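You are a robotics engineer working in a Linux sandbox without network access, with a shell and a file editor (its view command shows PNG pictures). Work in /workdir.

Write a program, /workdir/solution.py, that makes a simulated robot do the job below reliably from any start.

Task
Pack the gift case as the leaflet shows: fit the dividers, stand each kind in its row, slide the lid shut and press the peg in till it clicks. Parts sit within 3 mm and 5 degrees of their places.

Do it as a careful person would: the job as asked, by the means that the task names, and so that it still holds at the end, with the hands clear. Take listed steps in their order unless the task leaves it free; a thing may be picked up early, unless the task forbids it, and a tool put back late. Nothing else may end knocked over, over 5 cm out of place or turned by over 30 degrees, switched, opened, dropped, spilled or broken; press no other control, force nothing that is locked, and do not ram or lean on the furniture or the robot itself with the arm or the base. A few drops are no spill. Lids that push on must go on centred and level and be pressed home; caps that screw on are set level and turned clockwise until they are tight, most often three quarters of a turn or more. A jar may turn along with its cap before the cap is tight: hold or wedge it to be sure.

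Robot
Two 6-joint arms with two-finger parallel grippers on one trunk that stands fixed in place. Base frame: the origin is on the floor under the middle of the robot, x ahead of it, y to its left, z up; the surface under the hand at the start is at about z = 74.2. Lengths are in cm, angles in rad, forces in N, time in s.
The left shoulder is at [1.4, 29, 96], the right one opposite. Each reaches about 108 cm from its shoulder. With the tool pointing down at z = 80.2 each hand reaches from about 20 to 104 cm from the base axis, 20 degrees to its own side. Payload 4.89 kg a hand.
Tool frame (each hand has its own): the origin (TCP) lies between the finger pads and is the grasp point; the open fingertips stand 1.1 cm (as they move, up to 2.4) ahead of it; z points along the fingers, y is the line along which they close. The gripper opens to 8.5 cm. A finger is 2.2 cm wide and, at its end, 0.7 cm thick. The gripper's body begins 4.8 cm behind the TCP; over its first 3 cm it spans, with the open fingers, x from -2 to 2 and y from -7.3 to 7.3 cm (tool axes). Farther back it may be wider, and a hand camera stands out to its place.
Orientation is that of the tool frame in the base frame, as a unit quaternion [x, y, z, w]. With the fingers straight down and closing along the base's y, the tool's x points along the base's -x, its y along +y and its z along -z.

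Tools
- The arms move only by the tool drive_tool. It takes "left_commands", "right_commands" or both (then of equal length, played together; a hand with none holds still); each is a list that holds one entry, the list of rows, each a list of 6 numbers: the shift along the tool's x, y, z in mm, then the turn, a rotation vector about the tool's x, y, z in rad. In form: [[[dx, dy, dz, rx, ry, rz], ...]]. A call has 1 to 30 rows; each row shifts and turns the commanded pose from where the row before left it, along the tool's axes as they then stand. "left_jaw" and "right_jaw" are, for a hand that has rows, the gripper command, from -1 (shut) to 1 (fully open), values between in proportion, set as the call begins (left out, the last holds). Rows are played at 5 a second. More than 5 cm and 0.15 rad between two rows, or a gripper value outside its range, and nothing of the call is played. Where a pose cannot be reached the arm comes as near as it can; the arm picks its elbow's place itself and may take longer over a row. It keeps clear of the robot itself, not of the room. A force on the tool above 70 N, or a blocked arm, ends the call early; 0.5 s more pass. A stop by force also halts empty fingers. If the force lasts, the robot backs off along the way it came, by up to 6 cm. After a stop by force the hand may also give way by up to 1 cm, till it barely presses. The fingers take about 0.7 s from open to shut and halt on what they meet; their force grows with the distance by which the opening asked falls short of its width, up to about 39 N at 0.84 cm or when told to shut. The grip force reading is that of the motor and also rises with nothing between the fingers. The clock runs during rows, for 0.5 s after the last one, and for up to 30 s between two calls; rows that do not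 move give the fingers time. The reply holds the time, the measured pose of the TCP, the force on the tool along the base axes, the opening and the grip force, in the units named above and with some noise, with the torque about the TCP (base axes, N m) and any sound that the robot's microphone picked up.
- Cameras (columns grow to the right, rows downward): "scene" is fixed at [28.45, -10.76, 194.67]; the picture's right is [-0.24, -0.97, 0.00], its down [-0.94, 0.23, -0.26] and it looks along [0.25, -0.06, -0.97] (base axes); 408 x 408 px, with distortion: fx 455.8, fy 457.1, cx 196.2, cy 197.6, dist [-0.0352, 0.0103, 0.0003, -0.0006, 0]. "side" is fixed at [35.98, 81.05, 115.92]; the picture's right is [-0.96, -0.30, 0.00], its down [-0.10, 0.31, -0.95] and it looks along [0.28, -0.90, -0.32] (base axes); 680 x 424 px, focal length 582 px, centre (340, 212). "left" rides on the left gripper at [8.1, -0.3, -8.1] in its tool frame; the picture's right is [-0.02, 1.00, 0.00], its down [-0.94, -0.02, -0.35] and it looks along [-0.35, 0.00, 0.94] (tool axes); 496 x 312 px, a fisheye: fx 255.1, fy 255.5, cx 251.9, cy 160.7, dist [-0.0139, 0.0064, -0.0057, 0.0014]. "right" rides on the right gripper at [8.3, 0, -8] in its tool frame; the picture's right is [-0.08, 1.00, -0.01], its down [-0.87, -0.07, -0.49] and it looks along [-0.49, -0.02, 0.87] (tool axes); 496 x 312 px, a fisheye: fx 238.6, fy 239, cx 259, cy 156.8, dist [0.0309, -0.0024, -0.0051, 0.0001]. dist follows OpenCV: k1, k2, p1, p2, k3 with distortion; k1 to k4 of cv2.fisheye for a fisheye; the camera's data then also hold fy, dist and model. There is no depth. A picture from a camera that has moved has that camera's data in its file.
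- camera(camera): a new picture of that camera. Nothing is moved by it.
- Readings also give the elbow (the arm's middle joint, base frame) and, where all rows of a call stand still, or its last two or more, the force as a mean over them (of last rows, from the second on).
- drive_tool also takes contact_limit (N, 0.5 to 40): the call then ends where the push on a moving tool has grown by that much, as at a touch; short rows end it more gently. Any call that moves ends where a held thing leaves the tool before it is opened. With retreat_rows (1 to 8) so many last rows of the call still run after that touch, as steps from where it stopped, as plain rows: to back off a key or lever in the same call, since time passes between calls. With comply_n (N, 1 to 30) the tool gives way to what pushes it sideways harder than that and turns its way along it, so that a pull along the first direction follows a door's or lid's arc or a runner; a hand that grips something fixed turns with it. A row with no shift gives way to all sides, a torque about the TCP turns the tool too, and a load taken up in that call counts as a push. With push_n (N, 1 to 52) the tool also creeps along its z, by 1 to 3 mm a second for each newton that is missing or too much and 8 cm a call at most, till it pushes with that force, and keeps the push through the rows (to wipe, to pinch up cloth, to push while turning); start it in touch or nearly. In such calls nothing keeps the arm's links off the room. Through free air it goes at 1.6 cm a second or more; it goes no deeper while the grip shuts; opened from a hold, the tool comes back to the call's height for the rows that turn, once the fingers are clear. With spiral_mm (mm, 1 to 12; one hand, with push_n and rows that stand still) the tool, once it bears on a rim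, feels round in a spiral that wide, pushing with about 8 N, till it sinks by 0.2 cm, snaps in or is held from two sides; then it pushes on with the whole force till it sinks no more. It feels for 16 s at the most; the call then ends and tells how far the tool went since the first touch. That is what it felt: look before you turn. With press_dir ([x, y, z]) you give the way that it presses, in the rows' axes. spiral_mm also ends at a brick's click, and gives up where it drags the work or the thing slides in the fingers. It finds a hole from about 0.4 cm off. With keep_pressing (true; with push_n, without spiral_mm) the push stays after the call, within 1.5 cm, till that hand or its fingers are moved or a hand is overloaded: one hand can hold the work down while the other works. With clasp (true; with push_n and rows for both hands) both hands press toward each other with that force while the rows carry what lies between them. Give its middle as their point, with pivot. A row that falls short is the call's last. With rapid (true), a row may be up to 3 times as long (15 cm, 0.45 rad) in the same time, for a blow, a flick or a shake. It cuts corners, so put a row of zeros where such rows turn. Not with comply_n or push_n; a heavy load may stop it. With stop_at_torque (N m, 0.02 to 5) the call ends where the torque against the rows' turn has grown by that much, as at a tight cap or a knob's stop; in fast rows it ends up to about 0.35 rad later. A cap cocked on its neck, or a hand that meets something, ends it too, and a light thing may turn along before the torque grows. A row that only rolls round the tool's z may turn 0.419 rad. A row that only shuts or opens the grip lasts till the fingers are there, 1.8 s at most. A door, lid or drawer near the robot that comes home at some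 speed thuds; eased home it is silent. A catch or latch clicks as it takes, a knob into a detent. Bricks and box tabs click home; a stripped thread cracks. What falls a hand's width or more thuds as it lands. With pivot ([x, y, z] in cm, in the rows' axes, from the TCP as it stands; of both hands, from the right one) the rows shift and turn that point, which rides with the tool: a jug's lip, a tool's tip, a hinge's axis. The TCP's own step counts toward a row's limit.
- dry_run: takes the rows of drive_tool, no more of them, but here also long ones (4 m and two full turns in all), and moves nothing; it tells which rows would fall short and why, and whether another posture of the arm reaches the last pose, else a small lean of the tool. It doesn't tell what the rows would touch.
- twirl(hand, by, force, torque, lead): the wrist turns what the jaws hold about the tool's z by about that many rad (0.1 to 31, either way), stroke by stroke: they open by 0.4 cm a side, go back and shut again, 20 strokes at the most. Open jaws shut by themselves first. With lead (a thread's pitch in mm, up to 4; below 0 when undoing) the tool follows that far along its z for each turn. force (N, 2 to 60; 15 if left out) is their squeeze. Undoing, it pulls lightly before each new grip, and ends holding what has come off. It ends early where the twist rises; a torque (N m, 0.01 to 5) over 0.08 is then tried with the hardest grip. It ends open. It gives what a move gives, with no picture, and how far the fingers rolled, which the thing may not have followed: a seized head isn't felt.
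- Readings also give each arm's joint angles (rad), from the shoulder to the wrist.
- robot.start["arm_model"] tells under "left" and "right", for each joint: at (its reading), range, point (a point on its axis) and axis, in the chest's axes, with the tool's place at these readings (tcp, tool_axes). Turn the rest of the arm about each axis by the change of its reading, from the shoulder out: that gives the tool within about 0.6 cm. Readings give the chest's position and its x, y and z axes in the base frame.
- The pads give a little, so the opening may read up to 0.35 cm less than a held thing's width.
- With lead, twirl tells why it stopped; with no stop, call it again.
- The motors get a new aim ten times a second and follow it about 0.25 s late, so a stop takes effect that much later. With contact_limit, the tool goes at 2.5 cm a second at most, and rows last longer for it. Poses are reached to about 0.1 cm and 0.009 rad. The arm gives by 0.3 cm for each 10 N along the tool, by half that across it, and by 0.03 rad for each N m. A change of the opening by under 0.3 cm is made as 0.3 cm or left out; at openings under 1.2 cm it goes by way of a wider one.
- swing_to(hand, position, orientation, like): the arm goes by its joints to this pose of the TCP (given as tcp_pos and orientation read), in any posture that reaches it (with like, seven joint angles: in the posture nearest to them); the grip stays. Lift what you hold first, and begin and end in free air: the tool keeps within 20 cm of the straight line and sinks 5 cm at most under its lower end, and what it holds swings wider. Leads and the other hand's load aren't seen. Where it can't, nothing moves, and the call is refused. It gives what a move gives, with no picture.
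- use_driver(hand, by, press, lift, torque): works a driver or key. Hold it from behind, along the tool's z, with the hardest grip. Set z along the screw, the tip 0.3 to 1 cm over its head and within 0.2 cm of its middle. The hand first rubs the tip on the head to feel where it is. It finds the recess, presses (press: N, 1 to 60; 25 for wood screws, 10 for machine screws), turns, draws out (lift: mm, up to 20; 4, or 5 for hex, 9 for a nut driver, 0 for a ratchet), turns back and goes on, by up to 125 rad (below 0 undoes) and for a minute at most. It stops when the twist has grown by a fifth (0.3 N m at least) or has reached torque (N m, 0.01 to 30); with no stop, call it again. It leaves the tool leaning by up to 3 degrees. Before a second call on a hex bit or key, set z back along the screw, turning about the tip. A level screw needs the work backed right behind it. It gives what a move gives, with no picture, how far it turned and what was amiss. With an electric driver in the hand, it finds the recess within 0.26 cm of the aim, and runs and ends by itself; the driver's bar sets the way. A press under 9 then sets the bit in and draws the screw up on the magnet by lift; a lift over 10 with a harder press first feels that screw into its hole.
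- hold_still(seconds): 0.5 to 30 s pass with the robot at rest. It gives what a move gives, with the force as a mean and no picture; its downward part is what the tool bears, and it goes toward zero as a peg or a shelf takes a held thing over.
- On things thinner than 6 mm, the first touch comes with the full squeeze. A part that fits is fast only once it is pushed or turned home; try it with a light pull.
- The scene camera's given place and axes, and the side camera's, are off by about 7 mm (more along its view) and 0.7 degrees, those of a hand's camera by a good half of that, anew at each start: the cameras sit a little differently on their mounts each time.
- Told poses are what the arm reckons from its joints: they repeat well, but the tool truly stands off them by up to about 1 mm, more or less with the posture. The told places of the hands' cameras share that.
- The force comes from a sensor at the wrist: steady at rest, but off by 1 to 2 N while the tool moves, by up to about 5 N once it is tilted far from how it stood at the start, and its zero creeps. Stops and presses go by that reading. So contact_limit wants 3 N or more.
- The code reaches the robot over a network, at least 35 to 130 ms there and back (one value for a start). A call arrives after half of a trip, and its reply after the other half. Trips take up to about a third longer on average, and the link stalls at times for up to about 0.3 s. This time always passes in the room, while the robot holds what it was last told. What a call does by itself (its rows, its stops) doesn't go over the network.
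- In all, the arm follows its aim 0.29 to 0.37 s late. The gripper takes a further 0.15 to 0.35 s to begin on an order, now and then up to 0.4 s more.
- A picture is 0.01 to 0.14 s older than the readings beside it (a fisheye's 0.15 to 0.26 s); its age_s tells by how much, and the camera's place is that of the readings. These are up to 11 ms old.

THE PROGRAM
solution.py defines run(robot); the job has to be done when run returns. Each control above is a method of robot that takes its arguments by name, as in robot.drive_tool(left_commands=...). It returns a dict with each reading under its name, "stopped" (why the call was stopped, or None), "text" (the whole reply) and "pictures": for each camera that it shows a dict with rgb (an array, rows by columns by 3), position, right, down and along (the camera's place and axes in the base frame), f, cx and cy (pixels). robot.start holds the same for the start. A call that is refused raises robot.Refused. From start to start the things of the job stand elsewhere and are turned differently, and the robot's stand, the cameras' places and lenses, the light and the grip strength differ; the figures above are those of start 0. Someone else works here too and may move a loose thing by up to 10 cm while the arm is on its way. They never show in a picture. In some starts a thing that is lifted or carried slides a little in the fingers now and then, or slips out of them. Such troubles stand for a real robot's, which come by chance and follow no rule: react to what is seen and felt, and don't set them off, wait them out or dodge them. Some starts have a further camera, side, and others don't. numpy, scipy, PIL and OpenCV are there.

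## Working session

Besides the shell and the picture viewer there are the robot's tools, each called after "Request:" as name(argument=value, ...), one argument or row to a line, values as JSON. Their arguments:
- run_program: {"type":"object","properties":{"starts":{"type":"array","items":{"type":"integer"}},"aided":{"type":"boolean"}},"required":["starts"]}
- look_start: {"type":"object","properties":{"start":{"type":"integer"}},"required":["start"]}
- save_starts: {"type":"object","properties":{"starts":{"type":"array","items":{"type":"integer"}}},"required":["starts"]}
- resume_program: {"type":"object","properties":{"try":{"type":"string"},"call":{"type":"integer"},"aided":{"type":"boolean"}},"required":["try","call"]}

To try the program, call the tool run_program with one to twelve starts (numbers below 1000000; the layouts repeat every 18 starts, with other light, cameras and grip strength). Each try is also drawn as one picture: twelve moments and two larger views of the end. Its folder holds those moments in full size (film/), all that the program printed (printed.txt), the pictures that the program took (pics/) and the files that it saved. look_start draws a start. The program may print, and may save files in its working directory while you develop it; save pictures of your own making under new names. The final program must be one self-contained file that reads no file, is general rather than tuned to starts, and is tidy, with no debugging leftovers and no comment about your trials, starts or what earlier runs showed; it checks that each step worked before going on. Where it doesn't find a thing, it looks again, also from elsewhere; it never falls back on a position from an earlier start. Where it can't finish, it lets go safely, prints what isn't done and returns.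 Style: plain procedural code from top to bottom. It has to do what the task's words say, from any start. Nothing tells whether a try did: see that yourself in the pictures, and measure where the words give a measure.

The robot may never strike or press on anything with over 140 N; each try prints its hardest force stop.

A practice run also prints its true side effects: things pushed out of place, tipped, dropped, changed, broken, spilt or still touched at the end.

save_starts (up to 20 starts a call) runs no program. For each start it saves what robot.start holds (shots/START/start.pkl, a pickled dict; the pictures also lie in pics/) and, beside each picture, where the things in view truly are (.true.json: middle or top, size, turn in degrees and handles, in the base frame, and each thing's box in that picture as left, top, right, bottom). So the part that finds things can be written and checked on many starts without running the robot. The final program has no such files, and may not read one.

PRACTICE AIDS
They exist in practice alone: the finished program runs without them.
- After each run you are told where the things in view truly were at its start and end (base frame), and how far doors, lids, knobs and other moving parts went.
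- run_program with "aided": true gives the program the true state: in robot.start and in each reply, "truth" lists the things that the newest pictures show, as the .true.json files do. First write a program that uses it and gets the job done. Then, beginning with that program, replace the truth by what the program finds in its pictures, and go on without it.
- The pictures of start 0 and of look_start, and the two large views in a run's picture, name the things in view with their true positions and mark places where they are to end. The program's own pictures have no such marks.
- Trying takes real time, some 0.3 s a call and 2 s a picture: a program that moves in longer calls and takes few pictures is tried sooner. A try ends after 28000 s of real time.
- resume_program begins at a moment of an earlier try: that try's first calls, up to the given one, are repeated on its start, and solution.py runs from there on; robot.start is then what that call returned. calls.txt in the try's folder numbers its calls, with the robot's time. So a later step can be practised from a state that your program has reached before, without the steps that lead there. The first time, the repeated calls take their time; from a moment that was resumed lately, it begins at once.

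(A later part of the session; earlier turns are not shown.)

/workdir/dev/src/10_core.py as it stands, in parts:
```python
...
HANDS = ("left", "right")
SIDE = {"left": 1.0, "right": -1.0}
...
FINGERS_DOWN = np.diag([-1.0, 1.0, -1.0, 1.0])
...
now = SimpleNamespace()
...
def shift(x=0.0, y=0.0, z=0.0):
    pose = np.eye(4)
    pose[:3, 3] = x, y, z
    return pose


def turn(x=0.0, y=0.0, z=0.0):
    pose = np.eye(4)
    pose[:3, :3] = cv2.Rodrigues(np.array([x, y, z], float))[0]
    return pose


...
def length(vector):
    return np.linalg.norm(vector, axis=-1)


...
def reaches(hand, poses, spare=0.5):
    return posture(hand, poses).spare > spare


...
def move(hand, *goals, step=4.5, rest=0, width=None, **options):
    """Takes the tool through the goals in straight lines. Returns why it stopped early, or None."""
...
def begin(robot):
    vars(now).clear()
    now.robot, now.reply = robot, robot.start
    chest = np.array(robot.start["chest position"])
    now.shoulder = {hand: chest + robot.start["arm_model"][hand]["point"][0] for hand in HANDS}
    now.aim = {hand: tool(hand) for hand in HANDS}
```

Request:
run_program(
  starts=[3],
  aided=true,
)

```text
start 3: the program ran to its end; ended at 145 s after 127 calls; force stops 0; side effects: none; picture: runs/005_start3/film.png
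truly, at the start (base frame, cm): pine gift case middle [75.8, -2.4, 79.4], turned -83.0 degrees; long divider middle [75.2, 30.5, 76.8], turned 81.0 degrees; short divider middle [82.3, 29.3, 76.8], turned 81.0 degrees; long divider middle [78.8, 29.9, 76.8], turned 81.0 degrees; short divider middle [85.8, 28.8, 76.8], turned 81.0 degrees; small oil bottle middle [57.5, -13.7, 78.0], turned -158.0 degrees; small oil bottle middle [69.3, 32.7, 78.0], turned -5.0 degrees; small oil bottle middle [54.9, -0.5, 78.0], turned 0.0 degrees; small honey jar middle [53.4, 24.4, 77.7], turned -161.0 degrees; small honey jar middle [56.6, -24.3, 77.7], turned -80.0 degrees; small honey jar middle [55.0, 15.6, 77.7], turned 5.0 degrees; round paprika tin middle [52.2, 8.7, 77.7], turned 145.0 degrees; round paprika tin middle [58.4, -35.7, 77.7], turned -34.0 degrees; round paprika tin middle [55.7, 35.1, 77.7], turned -136.0 degrees; sliding lid middle [97.4, -29.3, 75.0], turned -180.0 degrees; red locking peg middle [75.4, -36.1, 74.5], turned -17.0 degrees
truly, at the end (base frame, cm): pine gift case middle [77.4, -1.9, 79.4], turned -86.0 degrees; long divider middle [75.2, 30.5, 76.8], turned 81.0 degrees; short divider middle [82.3, 29.3, 76.8], turned 81.0 degrees; long divider middle [78.8, 29.9, 76.8], turned 81.0 degrees; short divider middle [85.8, 28.8, 76.8], turned 81.0 degrees; small oil bottle middle [57.5, -13.7, 78.0], turned -158.0 degrees; small oil bottle middle [69.3, 32.7, 78.0], turned -5.0 degrees; small oil bottle middle [54.9, -0.5, 78.0], turned 0.0 degrees; small honey jar middle [53.4, 24.4, 77.7], turned -161.0 degrees; small honey jar middle [56.6, -24.3, 77.7], turned -80.0 degrees; small honey jar middle [55.0, 15.6, 77.7], turned 5.0 degrees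; round paprika tin middle [52.2, 8.7, 77.7], turned 145.0 degrees; round paprika tin middle [58.4, -35.7, 77.7], turned -34.0 degrees; round paprika tin middle [55.7, 35.1, 77.7], turned -136.0 degrees; sliding lid middle [97.4, -29.3, 75.0], turned -180.0 degrees; red locking peg middle [75.4, -36.1, 74.5], turned -17.0 degrees
1.57 depth 0.5 [1.15 1.17 1.11] 1.14 4.92 -83.0
1.57 depth 1.97 [1.15 1.19 1.15] 1.16 4.92 -83.0
1.57 depth 3.46 [1.23 1.14 1.14] 1.17 4.92 -83.0
1.57 depth 4.66 [1.44 1.47 1.5 ] 1.47 4.92 -83.0
1.57 depth 5.53 [1.62 1.58 1.7 ] 1.63 4.92 -83.0
1.57 depth 7.03 [1.74 1.77 1.76] 1.75 4.92 -83.0
0.79 depth 0.41 [3.04 2.96 2.87] 2.96 4.92 -83.0
0.79 depth 0.63 [3.08 3.01 3.04] 3.05 4.92 -83.0
0.79 depth 0.99 [3.21 3.14 3.21] 3.19 4.92 -83.0
0.79 depth 1.29 [3.17 3.21 3.15] 3.18 4.92 -83.0
0.79 depth 1.99 [3.23 3.25 3.19] 3.23 4.88 -83.0
0.79 depth 2.98 [3.2  3.25 3.22] 3.23 4.92 -83.0
0.79 depth 3.78 [3.27 3.25 3.32] 3.28 4.92 -83.0
0.79 depth 4.03 [3.64 3.64 3.56] 3.61 4.92 -83.0
0.79 depth 4.28 [4.04 3.97 3.93] 3.98 4.92 -84.0
0.79 depth 5.11 [4.92 4.87 4.94] 4.91 4.92 -84.0
0 depth 0.56 [3.01 2.79 2.71] 2.84 4.95 -84.0
0 depth 0.71 [2.88 2.66 2.41] 2.65 5.05 -84.0
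0 depth 1.03 [2.94 2.74 2.57] 2.75 5.08 -84.0
0 depth 1.28 [3.69 3.62 3.49] 3.6 4.95 -84.0
0 depth 2.01 [3.81 3.83 3.84] 3.83 4.88 -84.0
0 depth 3.78 [3.97 3.96 3.96] 3.96 4.88 -85.0
0 depth 3.9 [4.24 4.09 4.08] 4.14 4.88 -85.0
0 depth 4.16 [4.75 4.6  4.53] 4.62 4.88 -86.0
```

```bash
cd /workdir
cat > dev/rec.py <<'E'

import pickle
PICS=[]
def snap(c,tag):
    r=now.robot.camera(camera=c); P=dict(r['pictures'][c]); P.update(cam=c,tag=tag,last={k:v for k,v in now.reply.items() if k not in('pictures','text','truth')},truth=r.get('truth'))
    PICS.append(P); return r
E
cat dev/src/10_core.py dev/rec.py > solution.py; cat >> solution.py <<'E'
def look(h,p,D,yaw,lean,tag,x=0,absolute=False,width=None):
    p=np.array(p,float); out=p-now.shoulder[h]; b=np.arctan2(out[1],out[0])
    for extra in np.arange(0,1.0-max(lean,0),.1):
        T=shift(*p)@turn(z=b)@turn(y=-lean-extra)@turn(z=yaw-b*absolute)@FINGERS_DOWN@shift(x,0,-D)
        if reaches(h,T,1.0) and T[2,3]>now.z+14.5-8*(tag in('lid2','peg2','rack2')):
            move(h,T,width=width,rest=1); snap(h,tag); return True
    print('no view',h,tag)
def run(robot):
    begin(robot)
    park=lambda h: move(h,shift(34,36*SIDE[h],114)@FINGERS_DOWN,width=9)
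    for h in HANDS: park(h)
    TR={}
    for c in ('scene','left','right'):
        for t in snap(c,'survey')['truth']: TR[t['name'],tuple(t['centre'])]=t
    get=lambda n:[t for k,t in TR.items() if n in k[0]]
    case=get('case')[0]; now.z=case['foot_top_z'][0]; top=lambda t:[*t['centre'][:2],t['foot_top_z'][1]]
    for h in HANDS:
        for yaw,lean,D in [(0,0,19),(1.4,-.2,13),(0,.6,16),(-1.4,-.2,13)]: look(h,top(case),D,yaw,lean,'case',2)
        for n in ('bottle','jar','tin'):
            t=min(get(n),key=lambda t:length(np.array(t['centre'])-now.shoulder[h]-[65,0,0]))
            look(h,top(t),8,0,0,n)
        if h=='left':
            d=get('divider'); look(h,np.mean([top(t) for t in d],0),14,0,0,'rack')
            look(h,top(d[0]),11,np.radians(d[0]['yaw']%180-180),0,'rack1',absolute=True,x=2)
        else:
            look(h,top(get('lid')[0]),17,0,0,'lid',2)
            if get('peg'): look(h,top(get('peg')[0]),13,0,0,'peg')
        park(h)
    pickle.dump(dict(pics=PICS,truth=list(TR.values()),start={k:v for k,v in robot.start.items()}),open('pics.pkl','wb'))
E
```

```text
(no output)
```

Request:
run_program(
  starts=[0,5,9,10,15,17],
  aided=true,
)

```text
start 0: the program ran to its end; ended at 60 s after 43 calls; force stops 0; side effects: none; picture: runs/006_start0/film.png
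truly, at the start (base frame, cm): pine gift case middle [68.7, -19.2, 80.1], turned -174.0 degrees; long divider middle [72.9, 13.4, 77.5], turned 59.0 degrees; short divider middle [79.1, 9.7, 77.5], turned 59.0 degrees; long divider middle [76.0, 11.6, 77.5], turned 59.0 degrees; short divider middle [82.2, 7.8, 77.5], turned 59.0 degrees; small oil bottle middle [56.7, -40.6, 78.7], turned -120.0 degrees; small oil bottle middle [54.6, 10.3, 78.7], turned -176.0 degrees; small oil bottle middle [49.4, -60.1, 78.7], turned -92.0 degrees; small honey jar middle [47.7, -25.6, 78.4], turned 116.0 degrees; small honey jar middle [62.3, -1.0, 78.4], turned -65.0 degrees; small honey jar middle [49.3, 2.5, 78.4], turned -4.0 degrees; round paprika tin middle [62.3, 11.6, 78.4], turned -122.0 degrees; round paprika tin middle [48.4, -8.0, 78.4], turned 81.0 degrees; round paprika tin middle [56.5, 24.1, 78.4], turned -169.0 degrees; sliding lid middle [73.6, -56.2, 75.7], turned 161.0 degrees; red locking peg middle [64.1, -38.5, 75.2], turned -110.0 degrees
truly, at the end (base frame, cm): pine gift case middle [68.7, -19.2, 80.1], turned -174.0 degrees; long divider middle [72.9, 13.4, 77.5], turned 59.0 degrees; short divider middle [79.1, 9.7, 77.5], turned 59.0 degrees; long divider middle [76.0, 11.6, 77.5], turned 59.0 degrees; short divider middle [82.2, 7.8, 77.5], turned 59.0 degrees; small oil bottle middle [56.7, -40.6, 78.7], turned -120.0 degrees; small oil bottle middle [54.6, 10.3, 78.7], turned -176.0 degrees; small oil bottle middle [49.4, -60.1, 78.7], turned -92.0 degrees; small honey jar middle [47.7, -25.6, 78.4], turned 116.0 degrees; small honey jar middle [62.3, -1.0, 78.4], turned -65.0 degrees; small honey jar middle [49.3, 2.5, 78.4], turned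 -4.0 degrees; round paprika tin middle [62.3, 11.6, 78.4], turned -122.0 degrees; round paprika tin middle [48.4, -8.0, 78.4], turned 81.0 degrees; round paprika tin middle [56.5, 24.1, 78.4], turned -169.0 degrees; sliding lid middle [73.6, -56.2, 75.7], turned 161.0 degrees; red locking peg middle [64.1, -38.5, 75.2], turned -110.0 degrees

start 5: the program ran to its end; ended at 61 s after 43 calls; force stops 0; side effects: none; picture: runs/006_start5/film.png
truly, at the start (base frame, cm): pine gift case middle [78.3, -13.9, 80.2], turned 175.0 degrees; long divider middle [82.2, 17.5, 77.9], turned 89.0 degrees; short divider middle [88.7, 17.4, 77.9], turned 89.0 degrees; long divider middle [85.5, 17.5, 77.9], turned 89.0 degrees; short divider middle [91.9, 17.4, 77.9], turned 89.0 degrees; small oil bottle middle [73.7, 3.6, 78.9], turned -134.0 degrees; small oil bottle middle [74.3, 17.6, 78.9], turned 49.0 degrees; small oil bottle middle [57.8, -49.1, 78.9], turned -11.0 degrees; small honey jar middle [61.1, -33.9, 78.7], turned -149.0 degrees; small honey jar middle [54.3, -31.1, 78.7], turned 173.0 degrees; small honey jar middle [75.6, 28.9, 78.7], turned 45.0 degrees; round paprika tin middle [102.6, 5.6, 78.7], turned -180.0 degrees; round paprika tin middle [60.9, -2.1, 78.7], turned -37.0 degrees; round paprika tin middle [58.6, -22.5, 78.7], turned -97.0 degrees; sliding lid middle [88.8, -41.4, 76.3], turned 2.0 degrees; red locking peg middle [68.3, -40.0, 75.8], turned -105.0 degrees
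truly, at the end (base frame, cm): pine gift case middle [78.3, -13.9, 80.2], turned 175.0 degrees; long divider middle [82.2, 17.5, 77.9], turned 89.0 degrees; short divider middle [88.7, 17.4, 77.9], turned 89.0 degrees; long divider middle [85.5, 17.5, 77.9], turned 89.0 degrees; short divider middle [91.9, 17.4, 77.9], turned 89.0 degrees; small oil bottle middle [73.7, 3.6, 78.9], turned -134.0 degrees; small oil bottle middle [74.3, 17.6, 78.9], turned 49.0 degrees; small oil bottle middle [57.8, -49.1, 78.9], turned -11.0 degrees; small honey jar middle [61.1, -33.9, 78.7], turned -149.0 degrees; small honey jar middle [54.3, -31.1, 78.7], turned 173.0 degrees; small honey jar middle [75.6, 28.9, 78.7], turned 45.0 degrees; round paprika tin middle [102.6, 5.6, 78.7], turned -180.0 degrees; round paprika tin middle [60.9, -2.1, 78.7], turned -37.0 degrees; round paprika tin middle [58.6, -22.5, 78.7], turned -97.0 degrees; sliding lid middle [88.8, -41.4, 76.3], turned 2.0 degrees; red locking peg middle [68.3, -40.0, 75.8], turned -105.0 degrees

start 9: the program ran to its end; ended at 65 s after 43 calls; force stops 0; side effects: none; picture: runs/006_start9/film.png
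truly, at the start (base frame, cm): pine gift case middle [89.4, 7.5, 80.1], turned 15.0 degrees; long divider middle [88.8, 38.1, 77.6], turned 75.0 degrees; short divider middle [95.3, 36.4, 77.6], turned 75.0 degrees; long divider middle [92.1, 37.2, 77.6], turned 75.0 degrees; short divider middle [98.5, 35.5, 77.6], turned 75.0 degrees; small oil bottle middle [71.2, -33.5, 78.7], turned 22.0 degrees; small oil bottle middle [81.2, -13.0, 78.7], turned -121.0 degrees; small oil bottle middle [73.7, -18.0, 78.7], turned -101.0 degrees; small honey jar middle [73.7, -9.5, 78.5], turned -52.0 degrees; small honey jar middle [76.6, 39.4, 78.5], turned -1.0 degrees; small honey jar middle [67.2, 27.1, 78.5], turned -173.0 degrees; round paprika tin middle [63.1, 38.8, 78.5], turned -115.0 degrees; round paprika tin middle [68.7, 2.0, 78.5], turned -121.0 degrees; round paprika tin middle [73.6, 54.0, 78.5], turned 153.0 degrees; sliding lid middle [104.8, -26.1, 76.0], turned -30.0 degrees; red locking peg middle [85.2, -25.0, 75.5], turned -66.0 degrees
truly, at the end (base frame, cm): pine gift case middle [89.4, 7.5, 80.1], turned 15.0 degrees; long divider middle [88.8, 38.1, 77.6], turned 75.0 degrees; short divider middle [95.3, 36.4, 77.6], turned 75.0 degrees; long divider middle [92.1, 37.2, 77.6], turned 75.0 degrees; short divider middle [98.5, 35.5, 77.6], turned 75.0 degrees; small oil bottle middle [71.2, -33.5, 78.7], turned 22.0 degrees; small oil bottle middle [81.2, -13.0, 78.7], turned -121.0 degrees; small oil bottle middle [73.7, -18.0, 78.7], turned -101.0 degrees; small honey jar middle [73.7, -9.5, 78.5], turned -52.0 degrees; small honey jar middle [76.6, 39.4, 78.5], turned -1.0 degrees; small honey jar middle [67.2, 27.1, 78.5], turned -173.0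 degrees; round paprika tin middle [63.1, 38.8, 78.5], turned -115.0 degrees; round paprika tin middle [68.7, 2.0, 78.5], turned -121.0 degrees; round paprika tin middle [73.6, 54.0, 78.5], turned 153.0 degrees; sliding lid middle [104.8, -26.1, 76.0], turned -30.0 degrees; red locking peg middle [85.2, -25.0, 75.5], turned -66.0 degrees

start 10: the program ran to its end; ended at 63 s after 41 calls; force stops 0; side effects: none; picture: runs/006_start10/film.png
truly, at the start (base frame, cm): pine gift case middle [67.3, -41.1, 78.7], turned -126.0 degrees; long divider middle [80.4, -14.1, 76.4], turned 39.0 degrees; short divider middle [84.5, -19.1, 76.4], turned 39.0 degrees; long divider middle [82.4, -16.6, 76.4], turned 39.0 degrees; short divider middle [86.5, -21.7, 76.4], turned 39.0 degrees; small oil bottle middle [29.6, -64.0, 77.5], turned 29.0 degrees; small oil bottle middle [92.7, -40.9, 77.5], turned 38.0 degrees; small oil bottle middle [46.3, -40.3, 77.5], turned -128.0 degrees; small honey jar middle [47.8, -53.9, 77.2], turned -154.0 degrees; small honey jar middle [101.0, -33.5, 77.2], turned 135.0 degrees; small honey jar middle [72.2, -7.4, 77.2], turned 56.0 degrees; round paprika tin middle [52.0, -31.4, 77.2], turned 105.0 degrees; round paprika tin middle [104.6, -18.6, 77.2], turned 27.0 degrees; round paprika tin middle [83.4, 7.8, 77.2], turned -135.0 degrees; sliding lid middle [62.9, -74.6, 74.8], turned 145.0 degrees; red locking peg middle [44.2, -46.7, 74.3], turned -4.0 degrees
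truly, at the end (base frame, cm): pine gift case middle [67.3, -41.1, 78.7], turned -126.0 degrees; long divider middle [80.4, -14.1, 76.4], turned 39.0 degrees; short divider middle [84.5, -19.1, 76.4], turned 39.0 degrees; long divider middle [82.4, -16.6, 76.4], turned 39.0 degrees; short divider middle [86.5, -21.7, 76.4], turned 39.0 degrees; small oil bottle middle [29.6, -64.0, 77.5], turned 29.0 degrees; small oil bottle middle [92.7, -40.9, 77.5], turned 38.0 degrees; small oil bottle middle [46.3, -40.3, 77.5], turned -128.0 degrees; small honey jar middle [47.8, -53.9, 77.2], turned -154.0 degrees; small honey jar middle [101.0, -33.5, 77.2], turned 135.0 degrees; small honey jar middle [72.2, -7.4, 77.2], turned 56.0 degrees; round paprika tin middle [52.0, -31.4, 77.2], turned 105.0 degrees; round paprika tin middle [104.6, -18.6, 77.2], turned 27.0 degrees; round paprika tin middle [83.4, 7.8, 77.2], turned -135.0 degrees; sliding lid middle [62.9, -74.6, 74.8], turned 145.0 degrees; red locking peg middle [44.2, -46.7, 74.3], turned -4.0 degrees
no view left bottle

start 15: the program ran to its end; ended at 63 s after 43 calls; force stops 0; side effects: none; picture: runs/006_start15/film.png
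truly, at the start (base frame, cm): pine gift case middle [83.3, -14.7, 79.6], turned -3.0 degrees; long divider middle [87.5, 10.0, 77.1], turned 71.0 degrees; short divider middle [94.1, 7.7, 77.1], turned 71.0 degrees; long divider middle [90.8, 8.9, 77.1], turned 71.0 degrees; short divider middle [97.4, 6.5, 77.1], turned 71.0 degrees; small oil bottle middle [91.3, 27.9, 78.2], turned -97.0 degrees; small oil bottle middle [62.6, -12.4, 78.2], turned -130.0 degrees; small oil bottle middle [68.6, -33.1, 78.2], turned 150.0 degrees; small honey jar middle [66.3, 15.4, 77.9], turned -85.0 degrees; small honey jar middle [58.0, -23.2, 77.9], turned -39.0 degrees; small honey jar middle [75.5, 3.8, 77.9], turned 62.0 degrees; round paprika tin middle [63.1, -41.7, 77.9], turned 22.0 degrees; round paprika tin middle [64.1, 0.2, 77.9], turned -117.0 degrees; round paprika tin middle [59.3, -54.2, 77.9], turned 141.0 degrees; sliding lid middle [84.7, -50.8, 75.3], turned -169.0 degrees; red locking peg middle [59.4, -34.1, 74.8], turned 151.0 degrees
truly, at the end (base frame, cm): pine gift case middle [83.3, -14.7, 79.6], turned -3.0 degrees; long divider middle [87.5, 10.0, 77.1], turned 71.0 degrees; short divider middle [94.1, 7.7, 77.1], turned 71.0 degrees; long divider middle [90.8, 8.9, 77.1], turned 71.0 degrees; short divider middle [97.4, 6.5, 77.1], turned 71.0 degrees; small oil bottle middle [91.3, 27.9, 78.2], turned -97.0 degrees; small oil bottle middle [62.6, -12.4, 78.2], turned -130.0 degrees; small oil bottle middle [68.6, -33.1, 78.2], turned 150.0 degrees; small honey jar middle [66.3, 15.4, 77.9], turned -85.0 degrees; small honey jar middle [58.0, -23.2, 77.9], turned -39.0 degrees; small honey jar middle [75.5, 3.8, 77.9], turned 62.0 degrees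; round paprika tin middle [63.1, -41.7, 77.9], turned 22.0 degrees; round paprika tin middle [64.1, 0.2, 77.9], turned -117.0 degrees; round paprika tin middle [59.3, -54.2, 77.9], turned 141.0 degrees; sliding lid middle [84.7, -50.8, 75.3], turned -169.0 degrees; red locking peg middle [59.4, -34.1, 74.8], turned 151.0 degrees

start 17: the program ran to its end; ended at 57 s after 41 calls; force stops 0; side effects: none; picture: runs/006_start17/film.png
truly, at the start (base frame, cm): pine gift case middle [61.0, 14.5, 79.9], turned -71.0 degrees; long divider middle [59.5, 39.6, 77.5], turned 108.0 degrees; short divider middle [65.5, 42.3, 77.5], turned 108.0 degrees; long divider middle [62.7, 40.7, 77.5], turned 108.0 degrees; short divider middle [69.0, 42.7, 77.5], turned 108.0 degrees; small oil bottle middle [50.6, 31.4, 78.5], turned -163.0 degrees; small oil bottle middle [63.7, -6.4, 78.5], turned 174.0 degrees; small oil bottle middle [37.9, 51.6, 78.5], turned -43.0 degrees; small honey jar middle [48.8, -0.2, 78.3], turned -8.0 degrees; small honey jar middle [62.8, -28.2, 78.3], turned 8.0 degrees; small honey jar middle [46.3, 9.7, 78.3], turned 32.0 degrees; round paprika tin middle [59.4, 60.2, 78.3], turned 6.0 degrees; round paprika tin middle [76.4, 43.1, 78.3], turned -156.0 degrees; round paprika tin middle [45.7, 40.1, 78.3], turned 78.0 degrees; sliding lid middle [95.3, -2.5, 75.8], turned -9.0 degrees; red locking peg middle [57.1, -12.9, 75.3], turned -101.0 degrees
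truly, at the end (base frame, cm): pine gift case middle [61.0, 14.5, 79.9], turned -71.0 degrees; long divider middle [59.5, 39.6, 77.5], turned 108.0 degrees; short divider middle [65.5, 42.3, 77.5], turned 108.0 degrees; long divider middle [62.7, 40.7, 77.5], turned 108.0 degrees; short divider middle [69.0, 42.7, 77.5], turned 108.0 degrees; small oil bottle middle [50.6, 31.4, 78.5], turned -163.0 degrees; small oil bottle middle [63.7, -6.4, 78.5], turned 174.0 degrees; small oil bottle middle [37.9, 51.6, 78.5], turned -43.0 degrees; small honey jar middle [48.8, -0.2, 78.3], turned -8.0 degrees; small honey jar middle [62.8, -28.2, 78.3], turned 8.0 degrees; small honey jar middle [46.3, 9.7, 78.3], turned 32.0 degrees; round paprika tin middle [59.4, 60.2, 78.3], turned 6.0 degrees; round paprika tin middle [76.4, 43.1, 78.3], turned -156.0 degrees; round paprika tin middle [45.7, 40.1, 78.3], turned 78.0 degrees; sliding lid middle [95.3, -2.5, 75.8], turned -9.0 degrees; red locking peg middle [57.1, -12.9, 75.3], turned -101.0 degrees
no view right tin
```

```bash
cd /workdir; du -sh runs; df -h . | tail -1
```

```text
153M	runs
/dev/vda        252G  1.7G   80G   3% /
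```

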